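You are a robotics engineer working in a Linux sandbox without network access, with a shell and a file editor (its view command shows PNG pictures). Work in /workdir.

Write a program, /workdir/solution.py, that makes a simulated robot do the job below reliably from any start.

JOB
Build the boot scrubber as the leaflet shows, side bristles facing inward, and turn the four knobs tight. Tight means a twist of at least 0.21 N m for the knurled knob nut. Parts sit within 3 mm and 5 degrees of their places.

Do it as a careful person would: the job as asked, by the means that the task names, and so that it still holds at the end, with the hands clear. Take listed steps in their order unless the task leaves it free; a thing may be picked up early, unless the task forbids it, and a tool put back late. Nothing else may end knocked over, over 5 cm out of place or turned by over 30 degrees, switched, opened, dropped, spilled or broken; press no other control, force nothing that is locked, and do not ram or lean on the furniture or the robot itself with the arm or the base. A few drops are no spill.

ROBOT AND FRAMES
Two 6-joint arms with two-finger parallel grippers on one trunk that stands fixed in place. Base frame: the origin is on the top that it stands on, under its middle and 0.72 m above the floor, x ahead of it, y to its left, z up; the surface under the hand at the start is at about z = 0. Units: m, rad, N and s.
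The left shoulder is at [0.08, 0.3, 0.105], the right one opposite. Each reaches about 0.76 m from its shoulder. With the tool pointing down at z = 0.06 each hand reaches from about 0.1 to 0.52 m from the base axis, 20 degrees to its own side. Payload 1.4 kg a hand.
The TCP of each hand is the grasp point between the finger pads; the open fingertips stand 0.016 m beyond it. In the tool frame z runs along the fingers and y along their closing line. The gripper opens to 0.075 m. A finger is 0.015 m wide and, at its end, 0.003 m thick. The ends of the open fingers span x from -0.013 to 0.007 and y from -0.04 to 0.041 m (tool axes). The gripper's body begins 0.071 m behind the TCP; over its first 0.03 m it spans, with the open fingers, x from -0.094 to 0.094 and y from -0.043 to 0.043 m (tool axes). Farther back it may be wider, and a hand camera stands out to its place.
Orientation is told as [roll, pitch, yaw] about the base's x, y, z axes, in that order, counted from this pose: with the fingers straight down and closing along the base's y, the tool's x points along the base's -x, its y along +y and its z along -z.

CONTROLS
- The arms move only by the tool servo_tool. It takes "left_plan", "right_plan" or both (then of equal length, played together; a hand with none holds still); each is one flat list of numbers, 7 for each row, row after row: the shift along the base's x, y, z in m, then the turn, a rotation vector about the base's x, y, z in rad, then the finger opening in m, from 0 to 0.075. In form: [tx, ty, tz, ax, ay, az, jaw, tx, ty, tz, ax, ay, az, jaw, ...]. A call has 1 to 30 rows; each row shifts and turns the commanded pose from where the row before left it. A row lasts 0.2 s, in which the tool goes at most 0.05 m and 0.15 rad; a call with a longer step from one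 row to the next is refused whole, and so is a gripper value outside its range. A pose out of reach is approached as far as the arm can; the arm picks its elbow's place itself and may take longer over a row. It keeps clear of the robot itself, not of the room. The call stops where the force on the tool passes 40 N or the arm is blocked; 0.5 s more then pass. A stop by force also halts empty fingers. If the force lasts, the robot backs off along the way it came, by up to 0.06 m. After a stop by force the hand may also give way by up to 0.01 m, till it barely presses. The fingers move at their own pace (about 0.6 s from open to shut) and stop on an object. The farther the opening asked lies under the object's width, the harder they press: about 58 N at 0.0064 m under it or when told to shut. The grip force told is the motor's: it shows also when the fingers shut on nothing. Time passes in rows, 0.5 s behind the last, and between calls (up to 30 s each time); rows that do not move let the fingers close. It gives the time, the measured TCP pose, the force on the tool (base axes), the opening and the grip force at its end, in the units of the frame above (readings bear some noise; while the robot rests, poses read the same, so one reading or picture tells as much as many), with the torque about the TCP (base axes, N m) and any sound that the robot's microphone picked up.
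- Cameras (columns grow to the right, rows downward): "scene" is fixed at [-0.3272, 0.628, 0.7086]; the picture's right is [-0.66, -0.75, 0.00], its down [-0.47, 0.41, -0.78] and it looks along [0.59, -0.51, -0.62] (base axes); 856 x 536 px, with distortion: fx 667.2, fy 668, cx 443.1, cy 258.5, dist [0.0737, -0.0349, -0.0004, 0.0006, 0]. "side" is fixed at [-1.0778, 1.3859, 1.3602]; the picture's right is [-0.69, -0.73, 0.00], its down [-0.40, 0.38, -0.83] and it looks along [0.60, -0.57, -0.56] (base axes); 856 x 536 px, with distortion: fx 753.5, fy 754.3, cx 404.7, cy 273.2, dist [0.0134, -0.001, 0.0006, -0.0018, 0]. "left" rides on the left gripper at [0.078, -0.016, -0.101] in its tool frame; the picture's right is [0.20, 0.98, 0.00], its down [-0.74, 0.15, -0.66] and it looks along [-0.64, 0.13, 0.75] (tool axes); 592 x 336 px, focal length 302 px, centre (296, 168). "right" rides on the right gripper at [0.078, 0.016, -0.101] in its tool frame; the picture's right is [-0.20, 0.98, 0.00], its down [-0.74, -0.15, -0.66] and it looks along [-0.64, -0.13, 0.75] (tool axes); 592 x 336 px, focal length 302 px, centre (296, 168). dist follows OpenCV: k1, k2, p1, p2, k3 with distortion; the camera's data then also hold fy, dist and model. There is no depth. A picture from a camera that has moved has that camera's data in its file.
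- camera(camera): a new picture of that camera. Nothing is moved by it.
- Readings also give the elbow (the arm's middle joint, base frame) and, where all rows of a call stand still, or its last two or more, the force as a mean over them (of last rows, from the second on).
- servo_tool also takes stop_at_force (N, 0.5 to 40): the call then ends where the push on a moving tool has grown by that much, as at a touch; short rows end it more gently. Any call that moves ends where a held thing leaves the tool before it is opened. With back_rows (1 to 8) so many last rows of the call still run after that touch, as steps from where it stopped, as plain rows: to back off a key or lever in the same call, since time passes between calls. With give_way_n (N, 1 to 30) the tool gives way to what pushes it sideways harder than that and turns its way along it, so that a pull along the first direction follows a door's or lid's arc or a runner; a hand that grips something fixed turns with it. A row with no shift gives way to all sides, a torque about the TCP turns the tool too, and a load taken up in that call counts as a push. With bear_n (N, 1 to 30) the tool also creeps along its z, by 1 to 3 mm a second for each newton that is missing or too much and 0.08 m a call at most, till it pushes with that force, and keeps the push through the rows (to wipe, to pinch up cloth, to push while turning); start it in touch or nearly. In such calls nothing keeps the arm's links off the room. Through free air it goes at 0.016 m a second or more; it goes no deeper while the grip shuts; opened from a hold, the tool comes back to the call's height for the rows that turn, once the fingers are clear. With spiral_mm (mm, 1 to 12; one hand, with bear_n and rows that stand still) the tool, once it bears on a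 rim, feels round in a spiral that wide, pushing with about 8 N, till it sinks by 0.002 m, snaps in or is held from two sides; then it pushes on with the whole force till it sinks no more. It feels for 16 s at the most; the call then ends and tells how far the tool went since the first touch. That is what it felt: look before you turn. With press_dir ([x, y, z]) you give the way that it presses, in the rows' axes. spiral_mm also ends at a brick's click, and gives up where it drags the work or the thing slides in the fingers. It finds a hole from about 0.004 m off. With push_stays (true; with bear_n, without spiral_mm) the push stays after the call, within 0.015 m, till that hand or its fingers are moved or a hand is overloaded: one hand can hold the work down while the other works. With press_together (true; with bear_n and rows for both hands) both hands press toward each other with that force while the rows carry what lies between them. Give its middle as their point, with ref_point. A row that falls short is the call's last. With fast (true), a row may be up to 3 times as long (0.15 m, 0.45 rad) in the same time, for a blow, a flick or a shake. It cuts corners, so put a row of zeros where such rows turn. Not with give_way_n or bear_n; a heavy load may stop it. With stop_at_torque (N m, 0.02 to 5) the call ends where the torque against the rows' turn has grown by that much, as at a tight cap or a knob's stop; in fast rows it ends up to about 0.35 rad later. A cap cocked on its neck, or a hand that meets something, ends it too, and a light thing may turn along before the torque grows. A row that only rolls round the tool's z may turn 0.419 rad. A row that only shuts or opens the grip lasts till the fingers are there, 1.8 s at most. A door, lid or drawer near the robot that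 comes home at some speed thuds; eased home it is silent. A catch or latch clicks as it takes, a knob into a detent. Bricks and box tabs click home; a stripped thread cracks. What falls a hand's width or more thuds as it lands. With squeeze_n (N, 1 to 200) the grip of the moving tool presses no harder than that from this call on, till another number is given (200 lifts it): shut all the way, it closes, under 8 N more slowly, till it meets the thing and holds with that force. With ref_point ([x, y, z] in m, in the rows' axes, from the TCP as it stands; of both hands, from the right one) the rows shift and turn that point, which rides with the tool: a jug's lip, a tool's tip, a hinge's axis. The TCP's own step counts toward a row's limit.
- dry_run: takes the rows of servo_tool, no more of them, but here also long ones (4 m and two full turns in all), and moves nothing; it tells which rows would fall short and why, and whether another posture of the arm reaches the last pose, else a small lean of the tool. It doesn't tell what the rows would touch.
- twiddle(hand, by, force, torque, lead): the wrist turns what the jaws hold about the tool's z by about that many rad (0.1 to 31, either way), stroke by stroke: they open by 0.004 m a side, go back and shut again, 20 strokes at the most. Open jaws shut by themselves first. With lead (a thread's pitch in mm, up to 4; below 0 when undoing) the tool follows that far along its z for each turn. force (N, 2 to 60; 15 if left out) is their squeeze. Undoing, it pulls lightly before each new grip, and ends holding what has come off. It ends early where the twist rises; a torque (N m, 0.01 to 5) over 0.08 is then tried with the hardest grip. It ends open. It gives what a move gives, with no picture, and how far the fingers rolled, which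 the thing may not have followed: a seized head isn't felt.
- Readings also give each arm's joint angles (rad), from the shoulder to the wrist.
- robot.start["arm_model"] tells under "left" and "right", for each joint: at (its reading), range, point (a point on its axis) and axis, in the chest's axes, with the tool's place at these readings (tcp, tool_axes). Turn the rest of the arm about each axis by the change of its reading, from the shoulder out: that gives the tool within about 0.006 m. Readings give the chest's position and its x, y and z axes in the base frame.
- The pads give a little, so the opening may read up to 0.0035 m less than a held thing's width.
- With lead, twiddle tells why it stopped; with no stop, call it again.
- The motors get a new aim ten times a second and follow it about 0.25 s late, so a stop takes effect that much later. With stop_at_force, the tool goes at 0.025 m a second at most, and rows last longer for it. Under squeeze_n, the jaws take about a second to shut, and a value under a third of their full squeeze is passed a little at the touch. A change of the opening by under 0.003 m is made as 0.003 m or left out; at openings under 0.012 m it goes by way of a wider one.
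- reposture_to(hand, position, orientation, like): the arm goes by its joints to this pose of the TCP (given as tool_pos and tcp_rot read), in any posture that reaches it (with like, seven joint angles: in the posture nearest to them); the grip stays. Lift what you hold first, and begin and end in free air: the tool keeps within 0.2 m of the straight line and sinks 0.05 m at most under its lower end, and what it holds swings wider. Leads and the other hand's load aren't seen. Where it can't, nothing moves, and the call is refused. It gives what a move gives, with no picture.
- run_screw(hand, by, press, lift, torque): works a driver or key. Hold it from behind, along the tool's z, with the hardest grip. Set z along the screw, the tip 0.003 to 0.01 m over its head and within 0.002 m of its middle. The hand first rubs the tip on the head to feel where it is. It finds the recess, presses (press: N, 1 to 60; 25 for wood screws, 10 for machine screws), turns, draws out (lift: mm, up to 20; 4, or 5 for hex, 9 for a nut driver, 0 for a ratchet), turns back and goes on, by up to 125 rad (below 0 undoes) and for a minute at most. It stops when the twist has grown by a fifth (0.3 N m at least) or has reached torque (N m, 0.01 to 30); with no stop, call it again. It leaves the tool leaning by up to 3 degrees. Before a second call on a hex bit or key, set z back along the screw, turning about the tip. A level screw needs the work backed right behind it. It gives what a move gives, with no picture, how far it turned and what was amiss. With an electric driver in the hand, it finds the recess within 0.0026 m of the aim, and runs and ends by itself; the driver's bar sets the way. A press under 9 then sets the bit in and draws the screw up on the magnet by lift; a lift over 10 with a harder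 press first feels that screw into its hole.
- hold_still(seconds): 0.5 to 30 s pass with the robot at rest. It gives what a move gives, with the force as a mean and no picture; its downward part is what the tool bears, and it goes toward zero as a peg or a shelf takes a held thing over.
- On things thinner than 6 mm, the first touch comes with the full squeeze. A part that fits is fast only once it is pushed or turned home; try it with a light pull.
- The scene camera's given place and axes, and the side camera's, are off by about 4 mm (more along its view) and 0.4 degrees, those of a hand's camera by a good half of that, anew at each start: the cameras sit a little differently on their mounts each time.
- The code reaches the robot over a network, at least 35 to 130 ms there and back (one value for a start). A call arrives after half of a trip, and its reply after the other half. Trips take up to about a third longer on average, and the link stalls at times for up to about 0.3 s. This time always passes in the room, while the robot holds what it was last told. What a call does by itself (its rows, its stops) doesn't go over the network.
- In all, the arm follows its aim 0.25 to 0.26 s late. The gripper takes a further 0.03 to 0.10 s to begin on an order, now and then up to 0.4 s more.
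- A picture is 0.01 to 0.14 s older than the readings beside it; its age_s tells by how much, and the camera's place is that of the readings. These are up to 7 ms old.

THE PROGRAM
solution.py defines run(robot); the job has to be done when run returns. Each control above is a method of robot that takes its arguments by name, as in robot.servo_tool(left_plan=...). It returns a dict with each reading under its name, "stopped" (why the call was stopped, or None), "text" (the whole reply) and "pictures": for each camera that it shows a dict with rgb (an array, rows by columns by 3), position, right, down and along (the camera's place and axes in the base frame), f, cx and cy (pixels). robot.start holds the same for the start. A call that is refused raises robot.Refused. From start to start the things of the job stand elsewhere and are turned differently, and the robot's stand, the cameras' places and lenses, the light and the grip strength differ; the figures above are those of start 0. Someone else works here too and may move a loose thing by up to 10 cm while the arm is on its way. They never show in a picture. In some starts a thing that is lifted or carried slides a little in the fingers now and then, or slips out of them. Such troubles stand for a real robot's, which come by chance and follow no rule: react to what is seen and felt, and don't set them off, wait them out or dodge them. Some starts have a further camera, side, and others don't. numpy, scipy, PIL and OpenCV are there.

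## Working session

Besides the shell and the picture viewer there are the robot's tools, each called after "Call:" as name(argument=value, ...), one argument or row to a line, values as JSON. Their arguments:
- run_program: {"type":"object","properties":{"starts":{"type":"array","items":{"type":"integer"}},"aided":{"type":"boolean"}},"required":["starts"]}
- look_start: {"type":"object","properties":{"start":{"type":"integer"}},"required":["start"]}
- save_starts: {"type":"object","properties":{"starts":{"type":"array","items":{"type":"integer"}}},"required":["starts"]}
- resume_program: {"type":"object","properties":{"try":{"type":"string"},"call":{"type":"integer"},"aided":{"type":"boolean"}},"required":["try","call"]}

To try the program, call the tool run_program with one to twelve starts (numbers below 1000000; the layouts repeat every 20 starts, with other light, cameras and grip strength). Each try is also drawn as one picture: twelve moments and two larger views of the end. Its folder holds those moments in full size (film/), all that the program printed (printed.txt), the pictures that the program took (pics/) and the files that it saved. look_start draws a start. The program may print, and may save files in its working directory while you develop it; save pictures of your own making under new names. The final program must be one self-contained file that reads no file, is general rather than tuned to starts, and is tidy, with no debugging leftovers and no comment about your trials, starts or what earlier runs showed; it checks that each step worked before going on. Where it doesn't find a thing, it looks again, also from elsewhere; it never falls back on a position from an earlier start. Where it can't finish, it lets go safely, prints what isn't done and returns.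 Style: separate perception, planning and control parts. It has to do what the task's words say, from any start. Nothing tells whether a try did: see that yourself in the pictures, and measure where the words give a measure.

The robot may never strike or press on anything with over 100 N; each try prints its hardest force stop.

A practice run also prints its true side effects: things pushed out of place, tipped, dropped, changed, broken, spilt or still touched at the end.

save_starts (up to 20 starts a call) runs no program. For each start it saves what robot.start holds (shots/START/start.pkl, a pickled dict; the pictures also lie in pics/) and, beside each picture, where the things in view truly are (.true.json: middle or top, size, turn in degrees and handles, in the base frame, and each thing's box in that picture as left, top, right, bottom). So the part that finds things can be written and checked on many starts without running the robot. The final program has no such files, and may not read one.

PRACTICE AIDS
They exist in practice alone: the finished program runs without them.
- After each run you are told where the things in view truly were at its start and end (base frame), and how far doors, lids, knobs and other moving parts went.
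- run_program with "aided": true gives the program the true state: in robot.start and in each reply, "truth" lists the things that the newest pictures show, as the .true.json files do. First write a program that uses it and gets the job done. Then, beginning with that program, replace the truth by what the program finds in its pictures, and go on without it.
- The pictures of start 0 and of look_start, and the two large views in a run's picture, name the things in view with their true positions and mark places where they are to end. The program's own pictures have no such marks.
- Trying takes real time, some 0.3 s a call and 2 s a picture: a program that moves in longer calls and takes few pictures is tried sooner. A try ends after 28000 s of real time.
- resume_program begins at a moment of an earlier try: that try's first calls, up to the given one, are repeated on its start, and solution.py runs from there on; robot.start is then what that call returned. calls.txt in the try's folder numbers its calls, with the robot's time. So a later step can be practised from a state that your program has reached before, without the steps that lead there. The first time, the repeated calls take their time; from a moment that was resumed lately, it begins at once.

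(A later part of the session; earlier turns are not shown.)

```bash
cd /workdir; cat src/a_geometry.py src/b_shapes.py
```

```text
"""Builds the boot scrubber with two arms.

The file has five parts: geometry and the shapes of things, perception, the
arms' kinematics, planning, and control, which ends in the job itself.
Poses are 4 x 4 matrices in metres; a twist is (shift, rotation vector).
"""
import itertools
from dataclasses import dataclass, field

import cv2
import numpy as np
from scipy.ndimage import gaussian_filter1d
from scipy.spatial.transform import Rotation

# =============================================================================
# Geometry
# =============================================================================

MM = 0.001
DEG = np.pi / 180
X_AXIS, Y_AXIS, UP = np.eye(3)


def unit(v):
    return v / np.maximum(np.linalg.norm(v, axis=-1, keepdims=True), 1e-12)


def rotation(vector):
    return cv2.Rodrigues(np.asarray(vector, float))[0]


def rotation_vector(matrix):
    return Rotation.from_matrix(matrix).as_rotvec()


def frame(position=(0, 0, 0), axes=np.eye(3)):
    pose = np.eye(4)
    pose[:3, :3], pose[:3, 3] = axes, position
    return pose


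def shift(x=0.0, y=0.0, z=0.0):
    return frame((x, y, z))


def turn(axis, angle):
    return frame(axes=rotation(axis * angle))


def turn_about(point, vector):
    axes = rotation(vector)
    return frame(point - axes @ point, axes)


def inverse(pose):
    return frame(-pose[:3, :3].T @ pose[:3, 3], pose[:3, :3].T)


def carry(pose, points):
    return points @ pose[:3, :3].T + pose[:3, 3]


def from_twist(twist):
    return frame(twist[:3], rotation(twist[3:]))


def to_twist(pose):
    return np.r_[pose[:3, 3], rotation_vector(pose[:3, :3])]


def adjoint(pose):
    """Takes twists from the frame of `pose` into the frame that it is given in."""
    axes = pose[:3, :3]
    return np.block([[axes, np.cross(pose[:3, 3], axes.T).T], [np.zeros((3, 3)), axes]])


def blend(start, end, share):
    step = rotation(share * rotation_vector(end[:3, :3] @ start[:3, :3].T))
    return frame(start[:3, 3] + share * (end[:3, 3] - start[:3, 3]), step @ start[:3, :3])


def gap(a, b):
    """Distance and angle between two poses."""
    twist = to_twist(inverse(a) @ b)
    return np.linalg.norm(twist[:3]), np.linalg.norm(twist[3:])


def heading(pose):
    return np.arctan2(pose[1, 0], pose[0, 0])


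def spread(shifts, turns):
    """Covariance of a twist from its standard deviations in mm and degrees."""
    return np.diag(np.r_[np.broadcast_to(shifts, 3) * MM, np.broadcast_to(turns, 3) * DEG] ** 2)


def rectangle(x0, x1, y0, y1, z):
    return np.array([[x0, y0, z], [x1, y0, z], [x1, y1, z], [x0, y1, z]], float)


def circle(radius, z, x=0.0, y=0.0, corners=20, lobes=0, wave=0.0):
    angle = np.arange(corners) * 2 * np.pi / corners
    radius = radius + wave * np.cos(lobes * angle)
    return np.c_[x + radius * np.cos(angle), y + radius * np.sin(angle), np.full(corners, z)]


class Solid:
    """The body between two level outlines (mm, anticlockwise), with points along its edges.

    `look` tells how the edges show in pictures: "plain" ones in any way, those of a
    "dark" solid or a "bore" darker inside, those of a "relief" only as shaded flanks,
    and "blurred" ones not at all. A "bore" or an "opening" is a hole. Holes, and solids
    that aren't convex, are not `filled`: they have edges but no body.
    """

    def __init__(self, bottom, top, look="plain", spacing=3.0, filled=True):
        bottom, top = bottom * MM, top * MM
        hollow = look in ("bore", "opening")
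        self.look, self.filled = look, filled and not hollow
        next_bottom, next_top = np.roll(bottom, -1, 0), np.roll(top, -1, 0)
        flanks = unit(np.cross(next_bottom - top, next_top - bottom))
        normals = np.vstack([flanks, -UP, UP])
        anchors = np.vstack([(bottom + next_top) / 2, bottom[0], top[0]])
        self.planes = np.c_[normals, -(normals * anchors).sum(1)]
        corners = np.vstack([bottom, top])
        self.low, self.high = corners.min(0), corners.max(0)
        edges = []
        for i, flank in enumerate(flanks):
            edges += [(bottom[i], next_bottom[i], -UP, flank), (top[i], next_top[i], UP, flank)]
            if not hollow:
                edges.append((bottom[i], top[i], flanks[i - 1], flank))
        rows = []
        for start, end, face, flank in edges:
            length = np.linalg.norm(end - start)
            count = int(np.ceil(length / (spacing * MM)))
            for share in (np.arange(count) + 0.5) / count:
                point = start + share * (end - start)
                along = (end - start) / count
                inward = unit(np.cross(flank, along))
                inward *= np.sign(inward @ (corners.mean(0) - point))
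                rows.append((point, along, face, flank, -flank if hollow else inward))
        self.points, self.steps, self.faces, self.flanks, self.inward = np.array(rows).transpose(1, 0, 2)


def block(x0, x1, y0, y1, z0, z1, **options):
    return Solid(rectangle(x0, x1, y0, y1, z0), rectangle(x0, x1, y0, y1, z1), **options)


def drum(radius, z0, z1, x=0.0, y=0.0, corners=20, **options):
    return Solid(circle(radius, z0, x, y, corners), circle(radius, z1, x, y, corners), **options)


class Shape:
    """A rigid thing made of solids."""

    def __init__(self, *solids):
        self.solids = solids
        bodies = [solid for solid in solids if solid.filled]
        self.planes = np.vstack([solid.planes for solid in bodies])
        self.firsts = np.cumsum([0] + [len(solid.planes) for solid in bodies[:-1]])
        hull = np.vstack([solid.points for solid in bodies])
        self.hull = hull[np.unique(np.round(hull / (5 * MM)), axis=0, return_index=True)[1]]
        self.low = np.min([solid.low for solid in bodies], 0)
        self.high = np.max([solid.high for solid in bodies], 0)
        self.middle, self.radius = (self.low + self.high) / 2, np.linalg.norm(self.high - self.low) / 2
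        shown = [solid for solid in solids if solid.look != "blurred"] or bodies[:1]
        for name in ("points", "steps", "faces", "flanks", "inward"):
            setattr(self, name, np.vstack([getattr(solid, name) for solid in shown]))
        self.looks = np.concatenate([[solid.look] * len(solid.points) for solid in shown])

    def box_distance(self, points):
        return np.maximum(self.low - points, points - self.high).max(1)

    def distance(self, points):
        """How far points in the shape's frame are outside it (never overrated)."""
        heights = points @ self.planes[:, :3].T + self.planes[:, 3]
        return np.maximum.reduceat(heights, self.firsts, axis=1).min(1)

    def hides(self, eye, points):
        """Which points the shape hides from the eye; both are in the shape's frame."""
        rays = points - eye
        lengths = np.linalg.norm(rays, axis=1, keepdims=True)
        slopes = (rays / lengths) @ self.planes[:, :3].T
        slopes[np.abs(slopes) < 1e-9] = 1e-9
        hits = -(self.planes[:, :3] @ eye + self.planes[:, 3]) / slopes
        enter = np.maximum.reduceat(np.where(slopes < 0, hits, -1e9), self.firsts, axis=1)
        leave = np.minimum.reduceat(np.where(slopes > 0, hits, 1e9), self.firsts, axis=1)
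        return ((leave - enter > 0.3 * MM) & (enter < lengths - 1.5 * MM) & (leave > 0)).any(1)


# =============================================================================
# Shapes of the kit, the hand and the room (mm)
# =============================================================================

STUDS = [(x, y) for x in (85, -85) for y in (-100, 100)]
STUD_TOP = 128.4
PLATE_TOP = 12
RIB_TOP = 18

BASE = Shape(
    block(-129.6, 129.6, -124.4, 124.4, 0, 10.8, spacing=5),
    *[Solid(rectangle(-101, 101, y - 4.7, y + 4.7, PLATE_TOP), rectangle(-101, 101, y - 2.1, y + 2.1, RIB_TOP), "relief", 5)
      for y in (-75, -25, 25, 75)],
    *[Solid(rectangle(*sorted((s * 105.3, s * 112.4)), -81, 81, PLATE_TOP),
            rectangle(*sorted((s * 107.9, s * 112.9)), -81, 81, 19.5), "relief", 5) for s in (-1, 1)],
    *[drum(3.8, PLATE_TOP, STUD_TOP, x, y, corners=16) for x, y in STUDS])
SOLE_BRUSH = Shape(block(-104.8, 104.8, -19.7, 19.7, 0, 14.8), block(-70, 70, -16, 16, 14.8, 40, look="blurred"))
SCRAPER_BAR = Shape(block(-114, 114, -11.9, 11.9, 0, 3.4), block(-71.6, 71.6, -1.5, 1.5, 3.4, 28),
                    drum(5, 0, 3.4, -100, look="opening"), drum(5, 0, 3.4, 100, look="opening"))
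SLEEVE = Shape(drum(10.1, 0, 24.1, corners=24), drum(4.5, 0, 24.1, look="bore"))
SIDE_BRUSH = Shape(block(-103, 103, -12, 12, 0, 32), block(-65, 65, 12, 40, 4, 28, look="blurred"),
                   drum(4.9, 0, 32, -85, look="bore"), drum(4.9, 0, 32, 85, look="bore"))
KNOB = Shape(Solid(*[circle(15.8, z, corners=48, lobes=6, wave=1.4) for z in (13.7, 25.5)], "dark", filled=False),
             drum(15.5, 13.7, 25.5, look="blurred"), drum(9, 0, 13.7, look="dark"))

FINGERS = [Shape(Solid(rectangle(-72, 7, *sorted((0, s * 25)), -70), rectangle(-7, 7, *sorted((0, s * 3)), 16)),
                 Solid(rectangle(-94, 7, *sorted((0, s * 25)), -72), rectangle(-70, 6, *sorted((0, s * 22)), -52)))
           for s in (-1, 1)]
PALM = Shape(block(-94, 9, -42, 42, -98, -69), drum(30, -200, -98, x=-44), block(-14, 80, -22, 22, -130, -112))
CAMERA = Shape(block(-17, 17, -17, 17, -32, 1))
WRIST_MOTOR = Shape(block(-80, -28, -32, 32, -35, 32))

LEAFLET = Shape(Solid(rectangle(156, 330, -195, 210, 0), rectangle(245, 330, -195, 210, 310), spacing=10))
MAST = Shape(drum(52, 0, 45, spacing=10), drum(45, 45, 105, spacing=10),
             Solid(circle(28, 100), circle(28, 600, x=-180), spacing=10))
ARM_FOOT = Shape(drum(45, 0, 170, spacing=10), block(-38, 38, -102, 102, 0, 4, spacing=10))
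BENCH = np.array([[-0.12, -0.64], [0.61, 0.64]])
BOARD_TOP = 9 * MM


def fingers(tool, opening):
    return [(shape, tool @ shift(y=s * opening / 2)) for s, shape in zip((-1, 1), FINGERS)]


def clearance(movers, bodies, limit=0.03):
    """The least distance, up to a limit, between two lists of (shape, pose) pairs."""
    for (first, first_pose), (second, second_pose) in itertools.product(movers, bodies):
        relative = inverse(second_pose) @ first_pose
        if second.box_distance(carry(relative, first.middle[None]))[0] > first.radius + limit:
            continue
        for shape, points in ((second, carry(relative, first.hull)), (first, carry(inverse(relative), second.hull))):
            points = points[shape.box_distance(points) < limit]
            if len(points):
                limit = min(limit, shape.distance(points).min())
    return limit
```

```bash
cd /workdir; cat src/c_fit.py
```

```text
# =============================================================================
# Perception: fitting shapes to the edges in pictures
# =============================================================================

class View:
    """A picture with the pose of its camera and the (shape, pose) pairs that rode along with it."""

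    def __init__(self, picture, pose, riders=()):
        self.image = picture["rgb"].astype(np.float32)
        self.focal, self.centre = picture["f"], np.array([picture["cx"], picture["cy"]]) - 0.5
        self.size = np.array(self.image.shape[1::-1])
        self.pose, self.riders = pose, list(riders)

    @property
    def eye(self):
        return self.pose[:3, 3]

    def project(self, points):
        local = (points - self.eye) @ self.pose[:3, :3]
        return self.centre + self.focal * local[..., :2] / np.maximum(local[..., 2:], 1e-3)

    def frames(self, pixels, border=4):
        return ((pixels > border) & (pixels < self.size - 1 - border)).all(-1)

    def shows(self, points, bodies=()):
        """Which points are in the picture and hidden by neither the bodies nor the riders."""
        shown = self.frames(self.project(points))
        for shape, pose in [*self.riders, *bodies]:
            if shown.any():
                back = inverse(pose)
                shown[shown] = ~shape.hides(carry(back, self.eye), carry(back, points[shown]))
        return shown


def sample(image, pixels):
    """The image's values at an array (rows, columns, 2) of places."""
    places = np.ascontiguousarray(pixels, np.float32)
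    return cv2.remap(image, places, None, cv2.INTER_LINEAR, borderMode=cv2.BORDER_REPLICATE)


@dataclass
class Outline:
    """The edge points of a shape that one view should show."""
    points: np.ndarray      # in the shape's frame
    pixels: np.ndarray
    normals: np.ndarray     # across the edge, in the picture
    signs: np.ndarray       # +1 where it is brighter along the normal, -1 darker, 0 unknown
    weights: np.ndarray     # the share of an independent measurement that each is worth


def outline(view, shape, pose, bodies=()):
    sight = unit(carry(inverse(pose), view.eye) - shape.points)
    face, flank = (shape.faces * sight).sum(1), (shape.flanks * sight).sum(1)
    crease = ((shape.faces * shape.flanks).sum(1) < 0.8) & (face > 0.05) & (flank > 0.05)
    rim = (face > 0) != (flank > 0)
    relief, bore, dark = shape.looks == "relief", shape.looks == "bore", shape.looks == "dark"
    wanted = np.where(relief, (flank > 0.15) & (np.abs(shape.faces[:, 2]) > 0.9), rim | (crease & ~dark))
    wanted = np.where(bore | (shape.looks == "opening"), face > 0.2, wanted)
    index = np.flatnonzero(wanted)
    index = index[view.shows(carry(pose, shape.points[index]), [(shape, pose), *bodies])]
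    points = shape.points[index]

    def moved(offsets):
        return view.project(carry(pose, points + offsets))

    pixels = moved(0)
    along = (moved(shape.steps[index] / 10) - pixels) * 10
    normals = unit(along[:, ::-1] * [-1, 1])
    inward = np.where(dark[index, None], -shape.faces[index] - shape.flanks[index], shape.inward[index])
    signs = -np.sign(((moved(inward * 0.1 * MM) - pixels) * normals).sum(1)) * (relief | bore | dark)[index]
    return Outline(points, pixels, normals, signs, np.minimum(np.linalg.norm(along, axis=1) / 4, 1))


def find_edges(view, line, width):
    """For each point of an outline: how far across it the picture's edge lies, and how clear that is."""
    span = np.ceil(2.5 * width + 2)
    offsets = np.arange(-span, span + 0.25, 0.5)
    across = line.pixels[:, None] + offsets[:, None] * line.normals[:, None]
    along = (line.normals[:, ::-1] * [-1, 1])[:, None]
    profiles = np.mean([sample(view.image, across + step * along) for step in (-1.3, 0, 1.3)], 0)
    slopes = 2 * gaussian_filter1d(profiles, 1.2, axis=1, order=1, mode="nearest")
    signs = line.signs[:, None]
    strength = np.where(signs == 0, np.sqrt((slopes ** 2).mean(2)), np.maximum(signs * slopes.mean(2), 0))
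    strength /= profiles.mean((1, 2))[:, None] + 20
    inner = strength[:, 1:-1]
    peaks = (inner >= strength[:, :-2]) & (inner > strength[:, 2:])
    merit = peaks * np.minimum(inner, 0.08 + 0.2 * inner) * np.exp(-0.5 * (offsets[1:-1] / (1.5 * width)) ** 2)
    rows, best = np.arange(len(merit)), merit.argmax(1) + 1
    before, peak, after = (strength[rows, best + step] for step in (-1, 0, 1))
    clarity = np.clip((peak - 0.015) / 0.04, 0, 1) * (merit.max(1) > 0)
    refined = offsets[best] + 0.25 * (before - after) / np.minimum(before - 2 * peak + after, -1e-9)
    return np.where(clarity > 0, refined, 0), clarity


@dataclass
class Fit:
    pose: np.ndarray
    information: np.ndarray     # what the pictures tell about a twist in the shape's frame
    support: float              # the share of the expected edges that are there
    amount: float               # how many edge points that is


def fit_shape(shape, pose, prior, views, bodies=(), widths=(3, 2, 1.3, 1), expected=None):
    """Moves a shape from `pose` till its edges lie on those of the views.

    `prior` is the covariance of the pose about `expected` (by default the given pose).
    """
    anchor, stiffness = inverse(pose if expected is None else expected), np.linalg.inv(prior)
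    result = Fit(pose, np.zeros((6, 6)), 0.0, 0.0)
    for width in widths:
        matches, wanted = [], 0.0
        for view in views:
            line = outline(view, shape, pose, bodies)
            if len(line.points):
                offsets, clarity = find_edges(view, line, width)
                matches.append((view, line, (line.pixels * line.normals).sum(1) + offsets, clarity * line.weights))
                wanted += line.weights.sum()
        if not matches:
            break
        for _ in range(3):
            information, pull, found = np.zeros((6, 6)), np.zeros(6), 0.0
            for view, line, goals, weights in matches:
                relative = inverse(view.pose) @ pose
                local = carry(relative, line.points)
                depth = np.maximum(local[:, 2:], 1e-3)
                reach = (local[:, :2] / depth * line.normals).sum(1, keepdims=True)
                misses = goals - line.normals @ view.centre - view.focal * reach[:, 0]
                slopes = (view.focal / depth * np.c_[line.normals, -reach]) @ relative[:3, :3]
                jacobian = np.c_[slopes, np.cross(line.points, slopes)]
                trust = weights / (1 + (misses / (0.5 * width)) ** 2) / width ** 2
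                information += jacobian.T @ (jacobian * trust[:, None])
                pull += jacobian.T @ (trust * misses)
                found += (weights * np.exp(-0.5 * (misses / 0.8) ** 2)).sum()
            step = np.linalg.solve(information + stiffness, pull - stiffness @ to_twist(anchor @ pose))
            pose = pose @ from_twist(step)
        result = Fit(pose, information, found / wanted, found)
    return result
```

```bash
cd /workdir; cat src/e_kin.py src/h_arm.py
```

```text
# =============================================================================
# Kinematics, and their calibration against the scrubber's base
# =============================================================================

JOINTS = [0, 1, 3, 4, 5, 6]
TOOL_DOWN = np.diag([-1.0, 1.0, -1.0])


class Chain:
    """An arm as its readings tell it: a turntable, three pitch joints, a side swing and a roll."""

    def __init__(self, model, chest):
        self.rest = np.array(model["at"])[JOINTS]
        self.limits = np.array(model["range"])[JOINTS]
        self.points = np.array(model["point"])[JOINTS] + chest
        self.axes = unit(np.array(model["axis"])[JOINTS])
        self.tool = frame(model["tcp"] + chest, Rotation.from_matrix(np.transpose(model["tool_axes"])).as_matrix())
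        self.foot = self.points[0]
        self.flat = np.r_[0, self.rest[1:4], np.pi / 2, 0]
        self.flat_tool, points, self.flat_axes = self.forward(self.flat)
        wrist = points[5] + self.flat_axes[5] * ((points[4] - points[5]) @ self.flat_axes[5])
        self.wrist = carry(inverse(self.flat_tool), wrist)
        self.links = np.diff([p[0] + 1j * p[2] for p in (self.foot, *points[1:4], wrist)])

    def forward(self, joints):
        """The tool's pose, and a point on each joint's axis with that axis."""
        motion, points, axes = np.eye(4), [], []
        for point, axis, angle in zip(self.points, self.axes, joints - self.rest):
            points.append(carry(motion, point))
            axes.append(motion[:3, :3] @ axis)
            motion = motion @ turn_about(point, axis * angle)
        return motion @ self.tool, np.array(points), np.array(axes)

    def solve(self, poses):
        """Joint angles for tool poses (..., 4, 4), and how far the elbow is from being stretched."""
        side, along = poses[..., :3, 1], poses[..., :3, 2]
        wrist = poses[..., :3, 3] + poses[..., :3, :3] @ self.wrist - self.foot
        bearing = np.arctan2(wrist[..., 1], wrist[..., 0])
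        outward = np.stack([np.cos(bearing), np.sin(bearing), 0 * bearing], -1)
        across = np.cross(UP, outward)
        pointing = (along * outward).sum(-1) + 1j * along[..., 2]
        pitch = -np.angle(pointing / (self.flat_tool[0, 2] + 1j * self.flat_tool[2, 2]))
        base, upper, fore, last = self.links
        reach = np.hypot(wrist[..., 0], wrist[..., 1]) + 1j * wrist[..., 2] - base - last * np.exp(-1j * pitch)
        cosine = (abs(reach) ** 2 + abs(upper) ** 2 - abs(fore) ** 2) / (2 * abs(reach) * abs(upper))
        elbow = abs(upper) * np.exp(1j * (np.angle(reach) + np.arccos(np.clip(cosine, -1, 1))))
        first, second = -np.angle(elbow / upper), -np.angle((reach - elbow) / fore)
        swing = np.arcsin(np.clip((along * across).sum(-1), -1, 1))
        roll = np.arctan2((np.cross(across, side) * along).sum(-1), (across * side).sum(-1))
        signs = np.sign([self.flat_axes[0, 2], 1, 1, 1, self.flat_axes[4, 0], -self.flat_axes[5, 2]])
        joints = self.flat + signs * np.stack([bearing, first, second - first, pitch - second, swing, roll], -1)
        return joints, (0.98 - np.abs(cosine)) * 5


class Calibration:
    """Tells true poses from read ones, and learns to from views of the scrubber's base.

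    The unknowns are the joints' zero errors (6), the sag of the pitch joints (3),
    the seat of the arm's foot (6) and the seat of the camera (6).
    """

    MEAN = np.r_[np.zeros(6), np.array([0.06, 0.11, 0.1]) * DEG, np.zeros(12)]
    DEVIATION = np.sqrt(np.r_[np.square(np.array([2, 0.8, 1, 2.5, 2.5, 2.5, 0.04, 0.06, 0.15]) * DEG),
                              np.diag(spread((15, 15, 6), (0.5, 0.9, 0.1))), np.diag(spread((1.5, 1.5, 2.5), 0.25))])
    WEIGHTS = ((2, 10.0), (3, 8.0), (4, 5.0))      # N, at these joints
    HAND_WEIGHT = 9.0
    USUAL_TORQUES = np.array([6, 5, 0.5])
    PLAY = np.array([0.11, 0.04, 0.04, 0.05, 0.07, 0.08]) * DEG     # of the joints
    JITTER = spread(0.15, 0.03)                                     # of the camera's readings

    def __init__(self, chain):
        self.chain = chain
        self.values, self.covariance = self.MEAN.copy(), np.diag(self.DEVIATION ** 2)
        self.sightings = []

    @property
    def seat(self):
        return frame(self.chain.foot) @ from_twist(self.values[9:15]) @ frame(-self.chain.foot)

    def torques(self, joints):
        """The torques of gravity on the pitch joints."""
        tool, points, axes = self.chain.forward(joints)
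        weights = [(points[j], j, weight) for j, weight in self.WEIGHTS]
        weights.append((tool[:3, 3] - 0.11 * tool[:3, 2], 5, self.HAND_WEIGHT))
        moments = [sum(weight * (place - points[j]) for place, at, weight in weights if at > j) for j in (1, 2, 3)]
        return (np.cross(moments, -UP) * axes[1:4]).sum(1)

    def errors(self, torques):
        return self.values[:6] + np.r_[0, self.values[6:9] * torques, 0, 0]

    def correction(self, joints):
        """The motion that takes the read pose of anything on the hand to its true pose."""
        true = self.chain.forward(joints + self.errors(self.torques(joints)))[0]
        return self.seat @ true @ inverse(self.chain.forward(joints)[0])

    def solve(self, poses):
        """Rough joint readings that put the tool at true poses, and their room to the limits."""
        joints, stretch = self.chain.solve(inverse(self.seat) @ poses)
        joints = joints - self.errors(self.USUAL_TORQUES)
        limits = self.chain.limits
        return joints, np.minimum(np.minimum(joints - limits[:, 0], limits[:, 1] - joints).min(-1), stretch)

    def tool(self, joints):
        """The tool's rough true pose at these readings: the inverse of `solve`."""
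        return self.seat @ self.chain.forward(joints + self.errors(self.USUAL_TORQUES))[0]

    def reading(self, pose):
        """What the tool's pose reads when it truly is at `pose`."""
        joints = self.chain.solve(inverse(self.seat) @ pose)[0]
        return self.chain.forward(joints - self.errors(self.torques(joints - self.values[:6])))[0]

    def camera(self, joints, read):
        return self.correction(joints) @ read @ from_twist(self.values[15:])

    def sensitivity(self, joints, camera, target):
        """How a thing at `target` seems to move, in its own frame, with the unknowns and by chance."""
        torques = self.torques(joints)
        _, points, axes = self.chain.forward(joints + self.errors(torques))
        screws = adjoint(self.seat) @ np.c_[np.cross(points, axes), axes].T
        slopes = adjoint(inverse(target)) @ np.c_[screws, screws[:, 1:4] * torques,
                                                  adjoint(frame(self.chain.foot)), adjoint(camera)]
        play, lever = slopes[:, :6] * self.PLAY, slopes[:, 15:]
        return slopes, play @ play.T + lever @ self.JITTER @ lever.T

    def doubt(self, joints, camera, target):
        """Covariance of where a thing at `target` seems to be from this camera, in the thing's frame."""
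        slopes, chance = self.sensitivity(joints, camera, target)
        return slopes @ self.covariance @ slopes.T + chance

    def learn(self, joints, read, base, seen, covariance):
        """Adds a sighting: the base, which stands at `base`, was seen at `seen` in the camera's frame."""
        self.sightings.append((joints, read, base, seen, covariance))
        for _ in range(3 if len(self.sightings) < 8 else 1):
            information = np.diag(self.DEVIATION ** -2.0)
            pull = information @ (self.MEAN - self.values)
            for joints, read, base, seen, covariance in self.sightings:
                camera = self.camera(joints, read)
                miss = to_twist(inverse(base) @ camera @ seen)
                slopes, chance = self.sensitivity(joints, camera, base)
                weight = np.linalg.inv(covariance + chance)
                if len(self.sightings) >= 6:
                    weight /= max(1.0, miss @ weight @ miss / 15)
                information += slopes.T @ weight @ slopes
                pull -= slopes.T @ weight @ miss
            self.covariance = np.linalg.inv(information)
            self.values = self.values + self.covariance @ pull


# =============================================================================
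# Control of one arm
# =============================================================================

OPEN = 0.075


def camera_pose(picture):
    axes = np.transpose([picture["right"], picture["down"], picture["along"]])
    return frame(picture["position"], Rotation.from_matrix(axes).as_matrix())


class Link:
    """The robot with its newest readings."""

    def __init__(self, robot):
        self.robot, self.readings = robot, robot.start

    def call(self, name, **arguments):
        self.readings = getattr(self.robot, name)(**arguments)
        return self.readings

    def picture(self, camera):
        return self.robot.camera(camera=camera)["pictures"][camera]


class Arm:
    """Moves one tool through true poses and takes its camera's pictures."""

    ROWS_A_CALL = 30

    def __init__(self, link, side):
        self.link, self.side = link, side
        start = link.robot.start
        self.calibration = Calibration(Chain(start["arm_model"][side], np.array(start["chest position"])))
        self.mount = inverse(self.read_pose) @ camera_pose(start["pictures"][side])
        self.jaw = OPEN
        self.aim = self.read_pose       # where the tool would come to rest, as read, with nothing in its way

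    def reading(self, name):
        return np.array(self.link.readings[f"{self.side}_{name}"])

    @property
    def joints(self):
        return self.reading("joint angles")[JOINTS]

    @property
    def read_pose(self):
        return frame(self.reading("tool_pos"), Rotation.from_euler("xyz", self.reading("tcp_rot")).as_matrix() @ TOOL_DOWN)

    @property
    def pose(self):
        return self.calibration.correction(self.joints) @ self.read_pose

    @property
    def opening(self):
        return float(self.reading("opening"))

    def play(self, rows, **options):
        """Sends rows of (shift, turn, jaw), and tells why they were stopped, if they were."""
        for first in range(0, len(rows), self.ROWS_A_CALL):
            plan = [float(value) for row in rows[first:first + self.ROWS_A_CALL] for value in row]
            reply = self.link.call("servo_tool", **{f"{self.side}_plan": plan}, **options)
            if reply["stopped"] or "out of reach" in reply["text"]:
                return reply["stopped"] or "out of reach"
        return None

    def rows(self, poses, step=0.04, swing=0.13):
        """Rows that go through true poses, easing in and out."""
        path = [self.aim] + [self.calibration.reading(pose) for pose in poses]
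        lengths = [np.max(np.divide(gap(a, b), (step, swing))) + 1e-6 for a, b in zip(path, path[1:])]
        marks = np.r_[0, np.cumsum(lengths)]
        for count in itertools.count(1):
            paces = np.minimum(np.minimum(np.arange(count) + 1, count - np.arange(count)) * 0.4, 1)
            if paces.sum() >= marks[-1]:
                break
        places = np.interp(np.cumsum(paces) / paces.sum() * marks[-1], marks, np.arange(len(marks)))
        stops = path[:1] + [blend(path[int(p)], path[min(int(p) + 1, len(poses))], p % 1) for p in places]
        return [[*(b[:3, 3] - a[:3, 3]), *rotation_vector(b[:3, :3] @ a[:3, :3].T), self.jaw] for a, b in zip(stops, stops[1:])]

    def move(self, *poses, step=0.04, swing=0.13, rest=0, touching=False, **options):
        """Goes through true poses. With `touching`, something may hold the tool off the last one."""
        stop = self.play(self.rows(poses, step, swing) + [[0] * 6 + [self.jaw]] * rest, **options)
        self.aim = blend(self.calibration.reading(poses[-1]), self.read_pose, 1 if stop else 0 if touching else 0.7)
        return stop

    def grip(self, jaw, **options):
        self.jaw = float(np.clip(jaw, 0, OPEN))
        return self.play([[0] * 6 + [self.jaw]], **options)

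    def look(self):
        picture = self.link.picture(self.side)
        tool = self.pose
        view = View(picture, self.calibration.camera(self.joints, camera_pose(picture)),
                    [*fingers(tool, self.opening), (PALM, tool)])
        return view
```

```bash
cd /workdir; cat dev/harness.py dev/x_common.py dev/x3.py dev/rec.py dev/core.py
```

```text
# ---- development harness (not part of the final program) ----
import pickle, time, traceback, os
np.set_printoptions(linewidth=200, suppress=True, precision=3)
SC = np.array([MM] * 3 + [DEG] * 3)
_LOG = []
def note(*a):
    with open('notes.txt', 'a') as f: print(f'[{REC.n:4d} {REC.clock:6.1f}]', *a, file=f)
def strip(r):
    r = dict(r)
    if 'pictures' in r: r['pictures'] = {c: {k: v for k, v in P.items() if k != 'rgb'} for c, P in r['pictures'].items()}
    return r
class Recorder:
    def __init__(s, robot):
        global REC
        REC = s; s.robot = robot; s.start = robot.start; s.Refused = robot.Refused; s.n = 0; s.clock = 0
        s.f = open('rec.pkl', 'wb'); pickle.dump(('start', {}, strip(robot.start)), s.f); s.f.flush()
    def __getattr__(s, name):
        def call(**kw):
            s.n += 1
            try: r = getattr(s.robot, name)(**kw)
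            except s.Refused as e:
                pickle.dump((name, kw, dict(refused=str(e))), s.f); s.f.flush(); note('REFUSED', e); raise
            s.clock = r.get('clock', s.clock)
            pickle.dump((name, kw, strip(r)), s.f); s.f.flush()
            return r
        return call
def tool_at(p, yaw=0, tilt=0):
    return frame(p, rotation(UP * yaw * DEG) @ rotation(-Y_AXIS * tilt * DEG) @ TOOL_DOWN)
def setup(robot, s=0):
    link = Link(Recorder(robot)); cal = pickle.load(open('/workdir/dev/cal.pkl', 'rb'))
    arms = [Arm(link, h) for h in ('left', 'right')]
    for a in arms: a.calibration.values = cal[s, a.side]
    return link, arms
def goq(a, T, **kw):
    q, room = a.calibration.solve(T); assert room > 0, (T, room)
    q0 = a.joints
    return a.move(*[a.calibration.tool(q0 + (q - q0) * t) for t in np.linspace(0, 1, 9)[1:-1]], T, **kw)
def err(a, T):
    P = a.pose
    return np.r_[P[:3, 3] - T[:3, 3], rotation_vector(P[:3, :3] @ T[:3, :3].T)] / SC
def settle(a, T, n=4):
    for i in range(n):
        a.move(T); e = err(a, T)
        if np.abs(e[:3]).max() < .5 and np.abs(e[3:]).max() < .3: break
    note('settled', i + 1, e)
def state(a, tag=''):
    r = a.link.readings
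    note(tag, 'pos', a.pose[:3, 3] / MM, 'open', a.opening, 'grip', a.reading('finger_force'), 'F', a.reading('wrist_force'), 'M', a.reading('wrist_torque'), r['stopped'], r['text'].split('clock')[0][:400])
B0 = shift(0.325, 0.058, 0)
def locate(a, shape, P, prior=spread((3, 3, 1.5), (0.5, 0.5, 2))):
    v = a.look(); f = fit_shape(shape, P, prior, [v], widths=(5, 3, 2, 1.3, 1))
    note('locate', round(f.support, 2), round(f.amount), to_twist(inverse(P) @ f.pose) / SC); return f.pose
def inhand(a, shape, held, bodies=(), base=True):
    """held: thing in the tool frame. Returns (held, true pose of the thing by the base in this picture)"""
    v = a.look(); T = a.pose; A = adjoint(inverse(held))
    f = fit_shape(shape, T @ held, A @ spread((2, 1, 2), (0.4, 3, 0.4)) @ A.T, [v], [(BASE, B0)] if base else [], widths=(4, 3, 2, 1.3, 1, 1))
    note('inhand', round(f.support, 2), round(f.amount), to_twist(inverse(held) @ inverse(T) @ f.pose) / SC)
    P = f.pose
    if base:
        v.riders.append((shape, f.pose))
        b = fit_shape(BASE, B0, a.calibration.sensitivity(a.joints, v.pose, B0)[1] + spread(.7, .1), [v], bodies, widths=(3, 2, 1.3, 1, 1))
        P = B0 @ inverse(b.pose) @ f.pose
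        note('   base', round(b.support, 2), round(b.amount), 'shift at thing', (P - f.pose)[:3, 3] / MM)
    return inverse(T) @ f.pose, P
def upright(P, target):
    """pose of a round thing at target, upright, with the least turn from P"""
    z = P[:3, 2]; return frame(target, rotation(np.cross(z, UP)) @ P[:3, :3])
def align(a, shape, held, target, n=4, tol=.4):
    for i in range(n):
        held, P = inhand(a, shape, held); e = (P[:3, 3] - target) / MM; note('align', e, P[:2, 2] / DEG)
        goal = upright(P, target) @ inverse(P) @ a.pose
        if np.hypot(*e[:2]) < tol or i == n - 1: break
        a.move(goal)
    return held, goal
def knobfit(a, P, prior=spread((2, 2, 2), (1, 1, 20)), tag=''):
    v = a.look()
    f = max((fit_shape(KNOB, P @ turn(UP, k * DEG), prior, [v], widths=(5, 3, 2, 1.3, 1)) for k in (0, 20, -20)), key=lambda f: f.amount)
    note('knob', tag, round(f.support, 2), round(f.amount), f.pose[:3, 3] / MM, 'yaw', round(heading(f.pose) / DEG % 60, 1), 'tilt', f.pose[:2, 2] / DEG); return f.pose
def truth(link):
    return [(t['centre'], t['yaw'], t['tilt']) for t in link.readings.get('truth', []) if 'knob' in t['name']]
def jt(a):
    tool, pts, axes = a.calibration.chain.forward(a.joints)
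    F, M = a.reading('wrist_force'), a.reading('wrist_torque')
    return ((M + np.cross(tool[:3, 3] - pts, F)) * axes).sum(1)
def swing(a, T, centre, angle, dz=0, **kw):
    poses = [shift(z=dz * t) @ turn_about(centre, UP * angle * t) @ T for t in np.linspace(0, 1, int(abs(angle) / .15) + 2)[1:]]
    a.move(*poses, **kw); return poses[-1]
def run(robot):
    link, (L, R) = setup(robot)
    a = R
    goq(L, tool_at([0.3, 0.36, 0.2], 0, 25))
    for y, stud, tilt, yaw0, span in ((-0.132, np.array([0.24, -0.042, 0.1284]), 0, 150, 190), (-0.202, np.array([0.41, -0.042, 0.1284]), 35, 90, 108)):
        a.grip(0.055); goq(a, tool_at([0.36, -0.22, 0.2], 0, 25))
        P = shift(0.445, y, 0.009); G = tool_at([0, 0, 0.02], 24, tilt) @ shift(z=-0.007)
        goq(a, shift(z=0.05) @ P @ G); P = knobfit(a, P); C = frame(P[:3, 3])
        a.move(C @ G, step=0.015); settle(a, C @ G, 2); P = knobfit(a, P); held = inverse(a.pose) @ P
        a.grip(0, squeeze_n=25); state(a, 'shut')
        a.move(shift(z=0.06) @ a.pose, step=0.02); P = knobfit(a, a.pose @ held); held = inverse(a.pose) @ P
        T = frame(stud + [0, 0, 0.004]) @ turn(UP, (yaw0 - 24) * DEG + heading(P)) @ inverse(held)
        note(a.calibration.solve(T), a.calibration.solve(turn_about(stud, -UP * span * DEG) @ T))
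        goq(a, turn_about(stud, -UP * span * DEG / 2) @ shift(0.0, -0.05, 0.0) @ T); goq(a, T)
        held, T = align(a, KNOB, held, stud + [0, 0, 0.003], tol=.6)
        centre = (T @ held)[:3, 3]; T0 = T
        def rep(tag):
            K = a.pose @ held; note(tag, 'knob', (K[:3, 3] - centre) / MM - [0, 0, -3], 'tilt', K[:2, 2] / DEG, 'jt', jt(a), 'F', a.reading('wrist_force'), 'M', a.reading('wrist_torque'), a.opening, link.readings['stopped'] or '', [l for l in link.readings['text'].split('\n') if not l.startswith(('left', 'right', 'clock', 'chest', 'head pan'))] or '')
        T = shift(z=-0.010) @ T
        a.move(T, step=0.004, touching=True); rep('press'); inhand(a, KNOB, held); note(truth(link))
        for k in range(4):
            T = swing(a, T, centre, -span * DEG / 4, touching=True); rep('turn')
        inhand(a, KNOB, held)
        a.move(shift(z=0.013) @ T, step=0.004, touching=True); rep('pull')
        T = shift(z=0.004) @ T; a.move(T, step=0.004, touching=True); rep('back')
        for k in range(4):
            a.grip(0.044); rep('open')
            T = swing(a, T, centre, span * DEG); rep('return')
            K = knobfit(a, frame(centre - [0, 0, 0.006]))
            if np.linalg.norm(K[:2, 3] - centre[:2]) > 0.005: break
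            a.grip(0, squeeze_n=15); rep('shut')
            if a.opening < 0.02: break
            T = swing(a, T, centre, -span * DEG, dz=-0.0005, touching=True); rep('stroke'); note(truth(link))
        a.grip(0.044)
        if tilt == 0:
            T = swing(a, T, centre, span * DEG / 2)
            for k in range(4):
                link.call('twiddle', hand='right', by=25, force=15, lead=1.25); rep('twiddle'); K = knobfit(a, shift(*centre[:2], a.pose[2, 3] - 0.027)); note(truth(link))
            a.aim = a.read_pose; a.grip(0.055); a.move(shift(0, -0.03, 0) @ a.pose @ turn(Y_AXIS, 0)); a.move(tool_at([0.24, -0.1, 0.18], 50, 20))
    a.grip(0.055); a.move(a.pose @ shift(z=-0.03))
from core import *
import glob,os
def rundir(r): return r if os.path.isdir(r) else glob.glob(f'/workdir/runs/{r}*')[0]
def calls(run):
    run=rundir(run); out=[]
    with open(run+'/rec.pkl','rb') as f:
        while True:
            try: out.append(pickle.load(f))
            except EOFError: break
    files=sorted(glob.glob(run+'/pics/*.png'),key=lambda x:int(os.path.basename(x).split('_')[0])); files=[x for x in files if not os.path.basename(x).startswith('000')]; k=0
    for i,(n,kw,r) in enumerate(out):
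        for c,P in r.get('pictures',{}).items():
            if i==0: P['file']=f'{run}/pics/000_{c}.png'
            elif k<len(files): P['file']=files[k]; k+=1
    return out
def pic(P): return dict(P,rgb=cv2.imread(P['file'])[:,:,::-1])
def pics(run): return [(i,pic(P)) for i,(n,kw,r) in enumerate(calls(run)) if i for P in r.get('pictures',{}).values()]
if __name__=='__main__':
    P=pics(sys.argv[1]); a=sys.argv[2:]
    if len(a)==1 and '-' in a[0]: lo,hi=map(int,a[0].split('-')); P=[p for p in P if lo<=p[0]<=hi]
    elif a: P=[p for p in P if str(p[0]) in a]
    print([i for i,_ in P]); sheet([bgr(p,i) for i,p in P],3 if len(P)<=9 else 4,'/workdir/v/a.png',1 if len(P)<=9 else .7)
def show(run,lo,hi):
    C=calls(run)
    for i in range(lo,min(hi+1,len(C))):
        n,kw,r=C[i]
        if n=='camera' or 'refused' in r: print(i,n,kw if n=='camera' else r); continue
        h='left' if 'left_plan' in kw or kw.get('hand')=='left' else 'right'
        pl=np.array(kw.get(h+'_plan',[0]*7)).reshape(-1,7)
        extra=[l for l in r['text'].split('\n') if not l.startswith(('left','right','clock','chest','head pan'))]
        print(i,h[0],len(pl),np.round(pl[:,:3].sum(0)/MM,1),np.round(pl[:,3:6].sum(0)/DEG,1),round(pl[-1,6],4),{k:v for k,v in kw.items() if 'plan' not in k} or '','->',np.array(r[h+'_tool_pos'])/MM,np.round(np.array(r[h+'_tcp_rot'])/DEG,1),r[h+'_wrist_force'],r[h+'_wrist_torque'],r[h+'_opening'],r['clock'],extra or '')
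import glob,sys
sys.path.insert(0,'/workdir/dev')
for f in sorted(glob.glob('/workdir/src/[a-y]_*.py')): exec(compile(open(f).read(),f,'exec'))
from vw import sheet,bgr,load
import pickle,time
np.set_printoptions(linewidth=200,suppress=True,precision=3)
def camT(P): return frame(P['position'],Rotation.from_matrix(np.array([P['right'],P['down'],P['along']]).T).as_matrix())
def toolT(r,h): return frame(r[h+'_tool_pos'],Rotation.from_euler('xyz',r[h+'_tcp_rot']).as_matrix()@TOOL_DOWN)
def overlay(view,items,S=2,bodies=(),gamma=1,crop=None,txt=None):
    im=np.clip(255*(view.image[:,:,::-1]/255)**gamma,0,255).astype(np.uint8); im=cv2.resize(im,None,fx=S,fy=S,interpolation=cv2.INTER_CUBIC)
    for k,(shape,pose) in enumerate(items):
        ln=outline(view,shape,pose,list(bodies)+[b for j,b in enumerate(items) if j!=k])
        if not len(ln.points): continue
        off,cl=find_edges(view,ln,1)
        for p,o,c in zip(ln.pixels,off,cl): cv2.circle(im,tuple(np.round(((p+.5)*S-.5)*16).astype(int)),14,(0,255,0) if (abs(o)<1 and c>.3) else (255,0,255),-1,cv2.LINE_AA,4)
    if crop is not None: im=im[int(crop[1]*S):int(crop[3]*S),int(crop[0]*S):int(crop[2]*S)].copy()
    if txt is not None: cv2.putText(im,str(txt),(3,im.shape[0]-6),0,0.6,(0,255,255),2)
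    return im
def wire(im,view,shape,pose,S=1,col=(0,255,255)):
    for so in shape.solids:
        X=carry(pose,so.points); X=X[(X-view.eye)@view.pose[:3,2]>0.01]
        for p in view.project(X):
            if abs(p).max()<3000: cv2.circle(im,tuple(np.round(((p+.5)*S-.5)*16).astype(int)),12,col,-1,cv2.LINE_AA,4)
    return im
def hand_shape(opening):
    so=[]
    for s in(-1,1):
        i=s*opening/MM/2
        so+=[Solid(rectangle(-72,7,*sorted((i,i+s*25)),-70),rectangle(-7,7,*sorted((i,i+s*3)),16)),Solid(rectangle(-94,7,*sorted((i,i+s*25)),-72),rectangle(-70,6,*sorted((i,i+s*22)),-52))]
    return Shape(*so,block(-94,9,-42,42,-98,-69))
```

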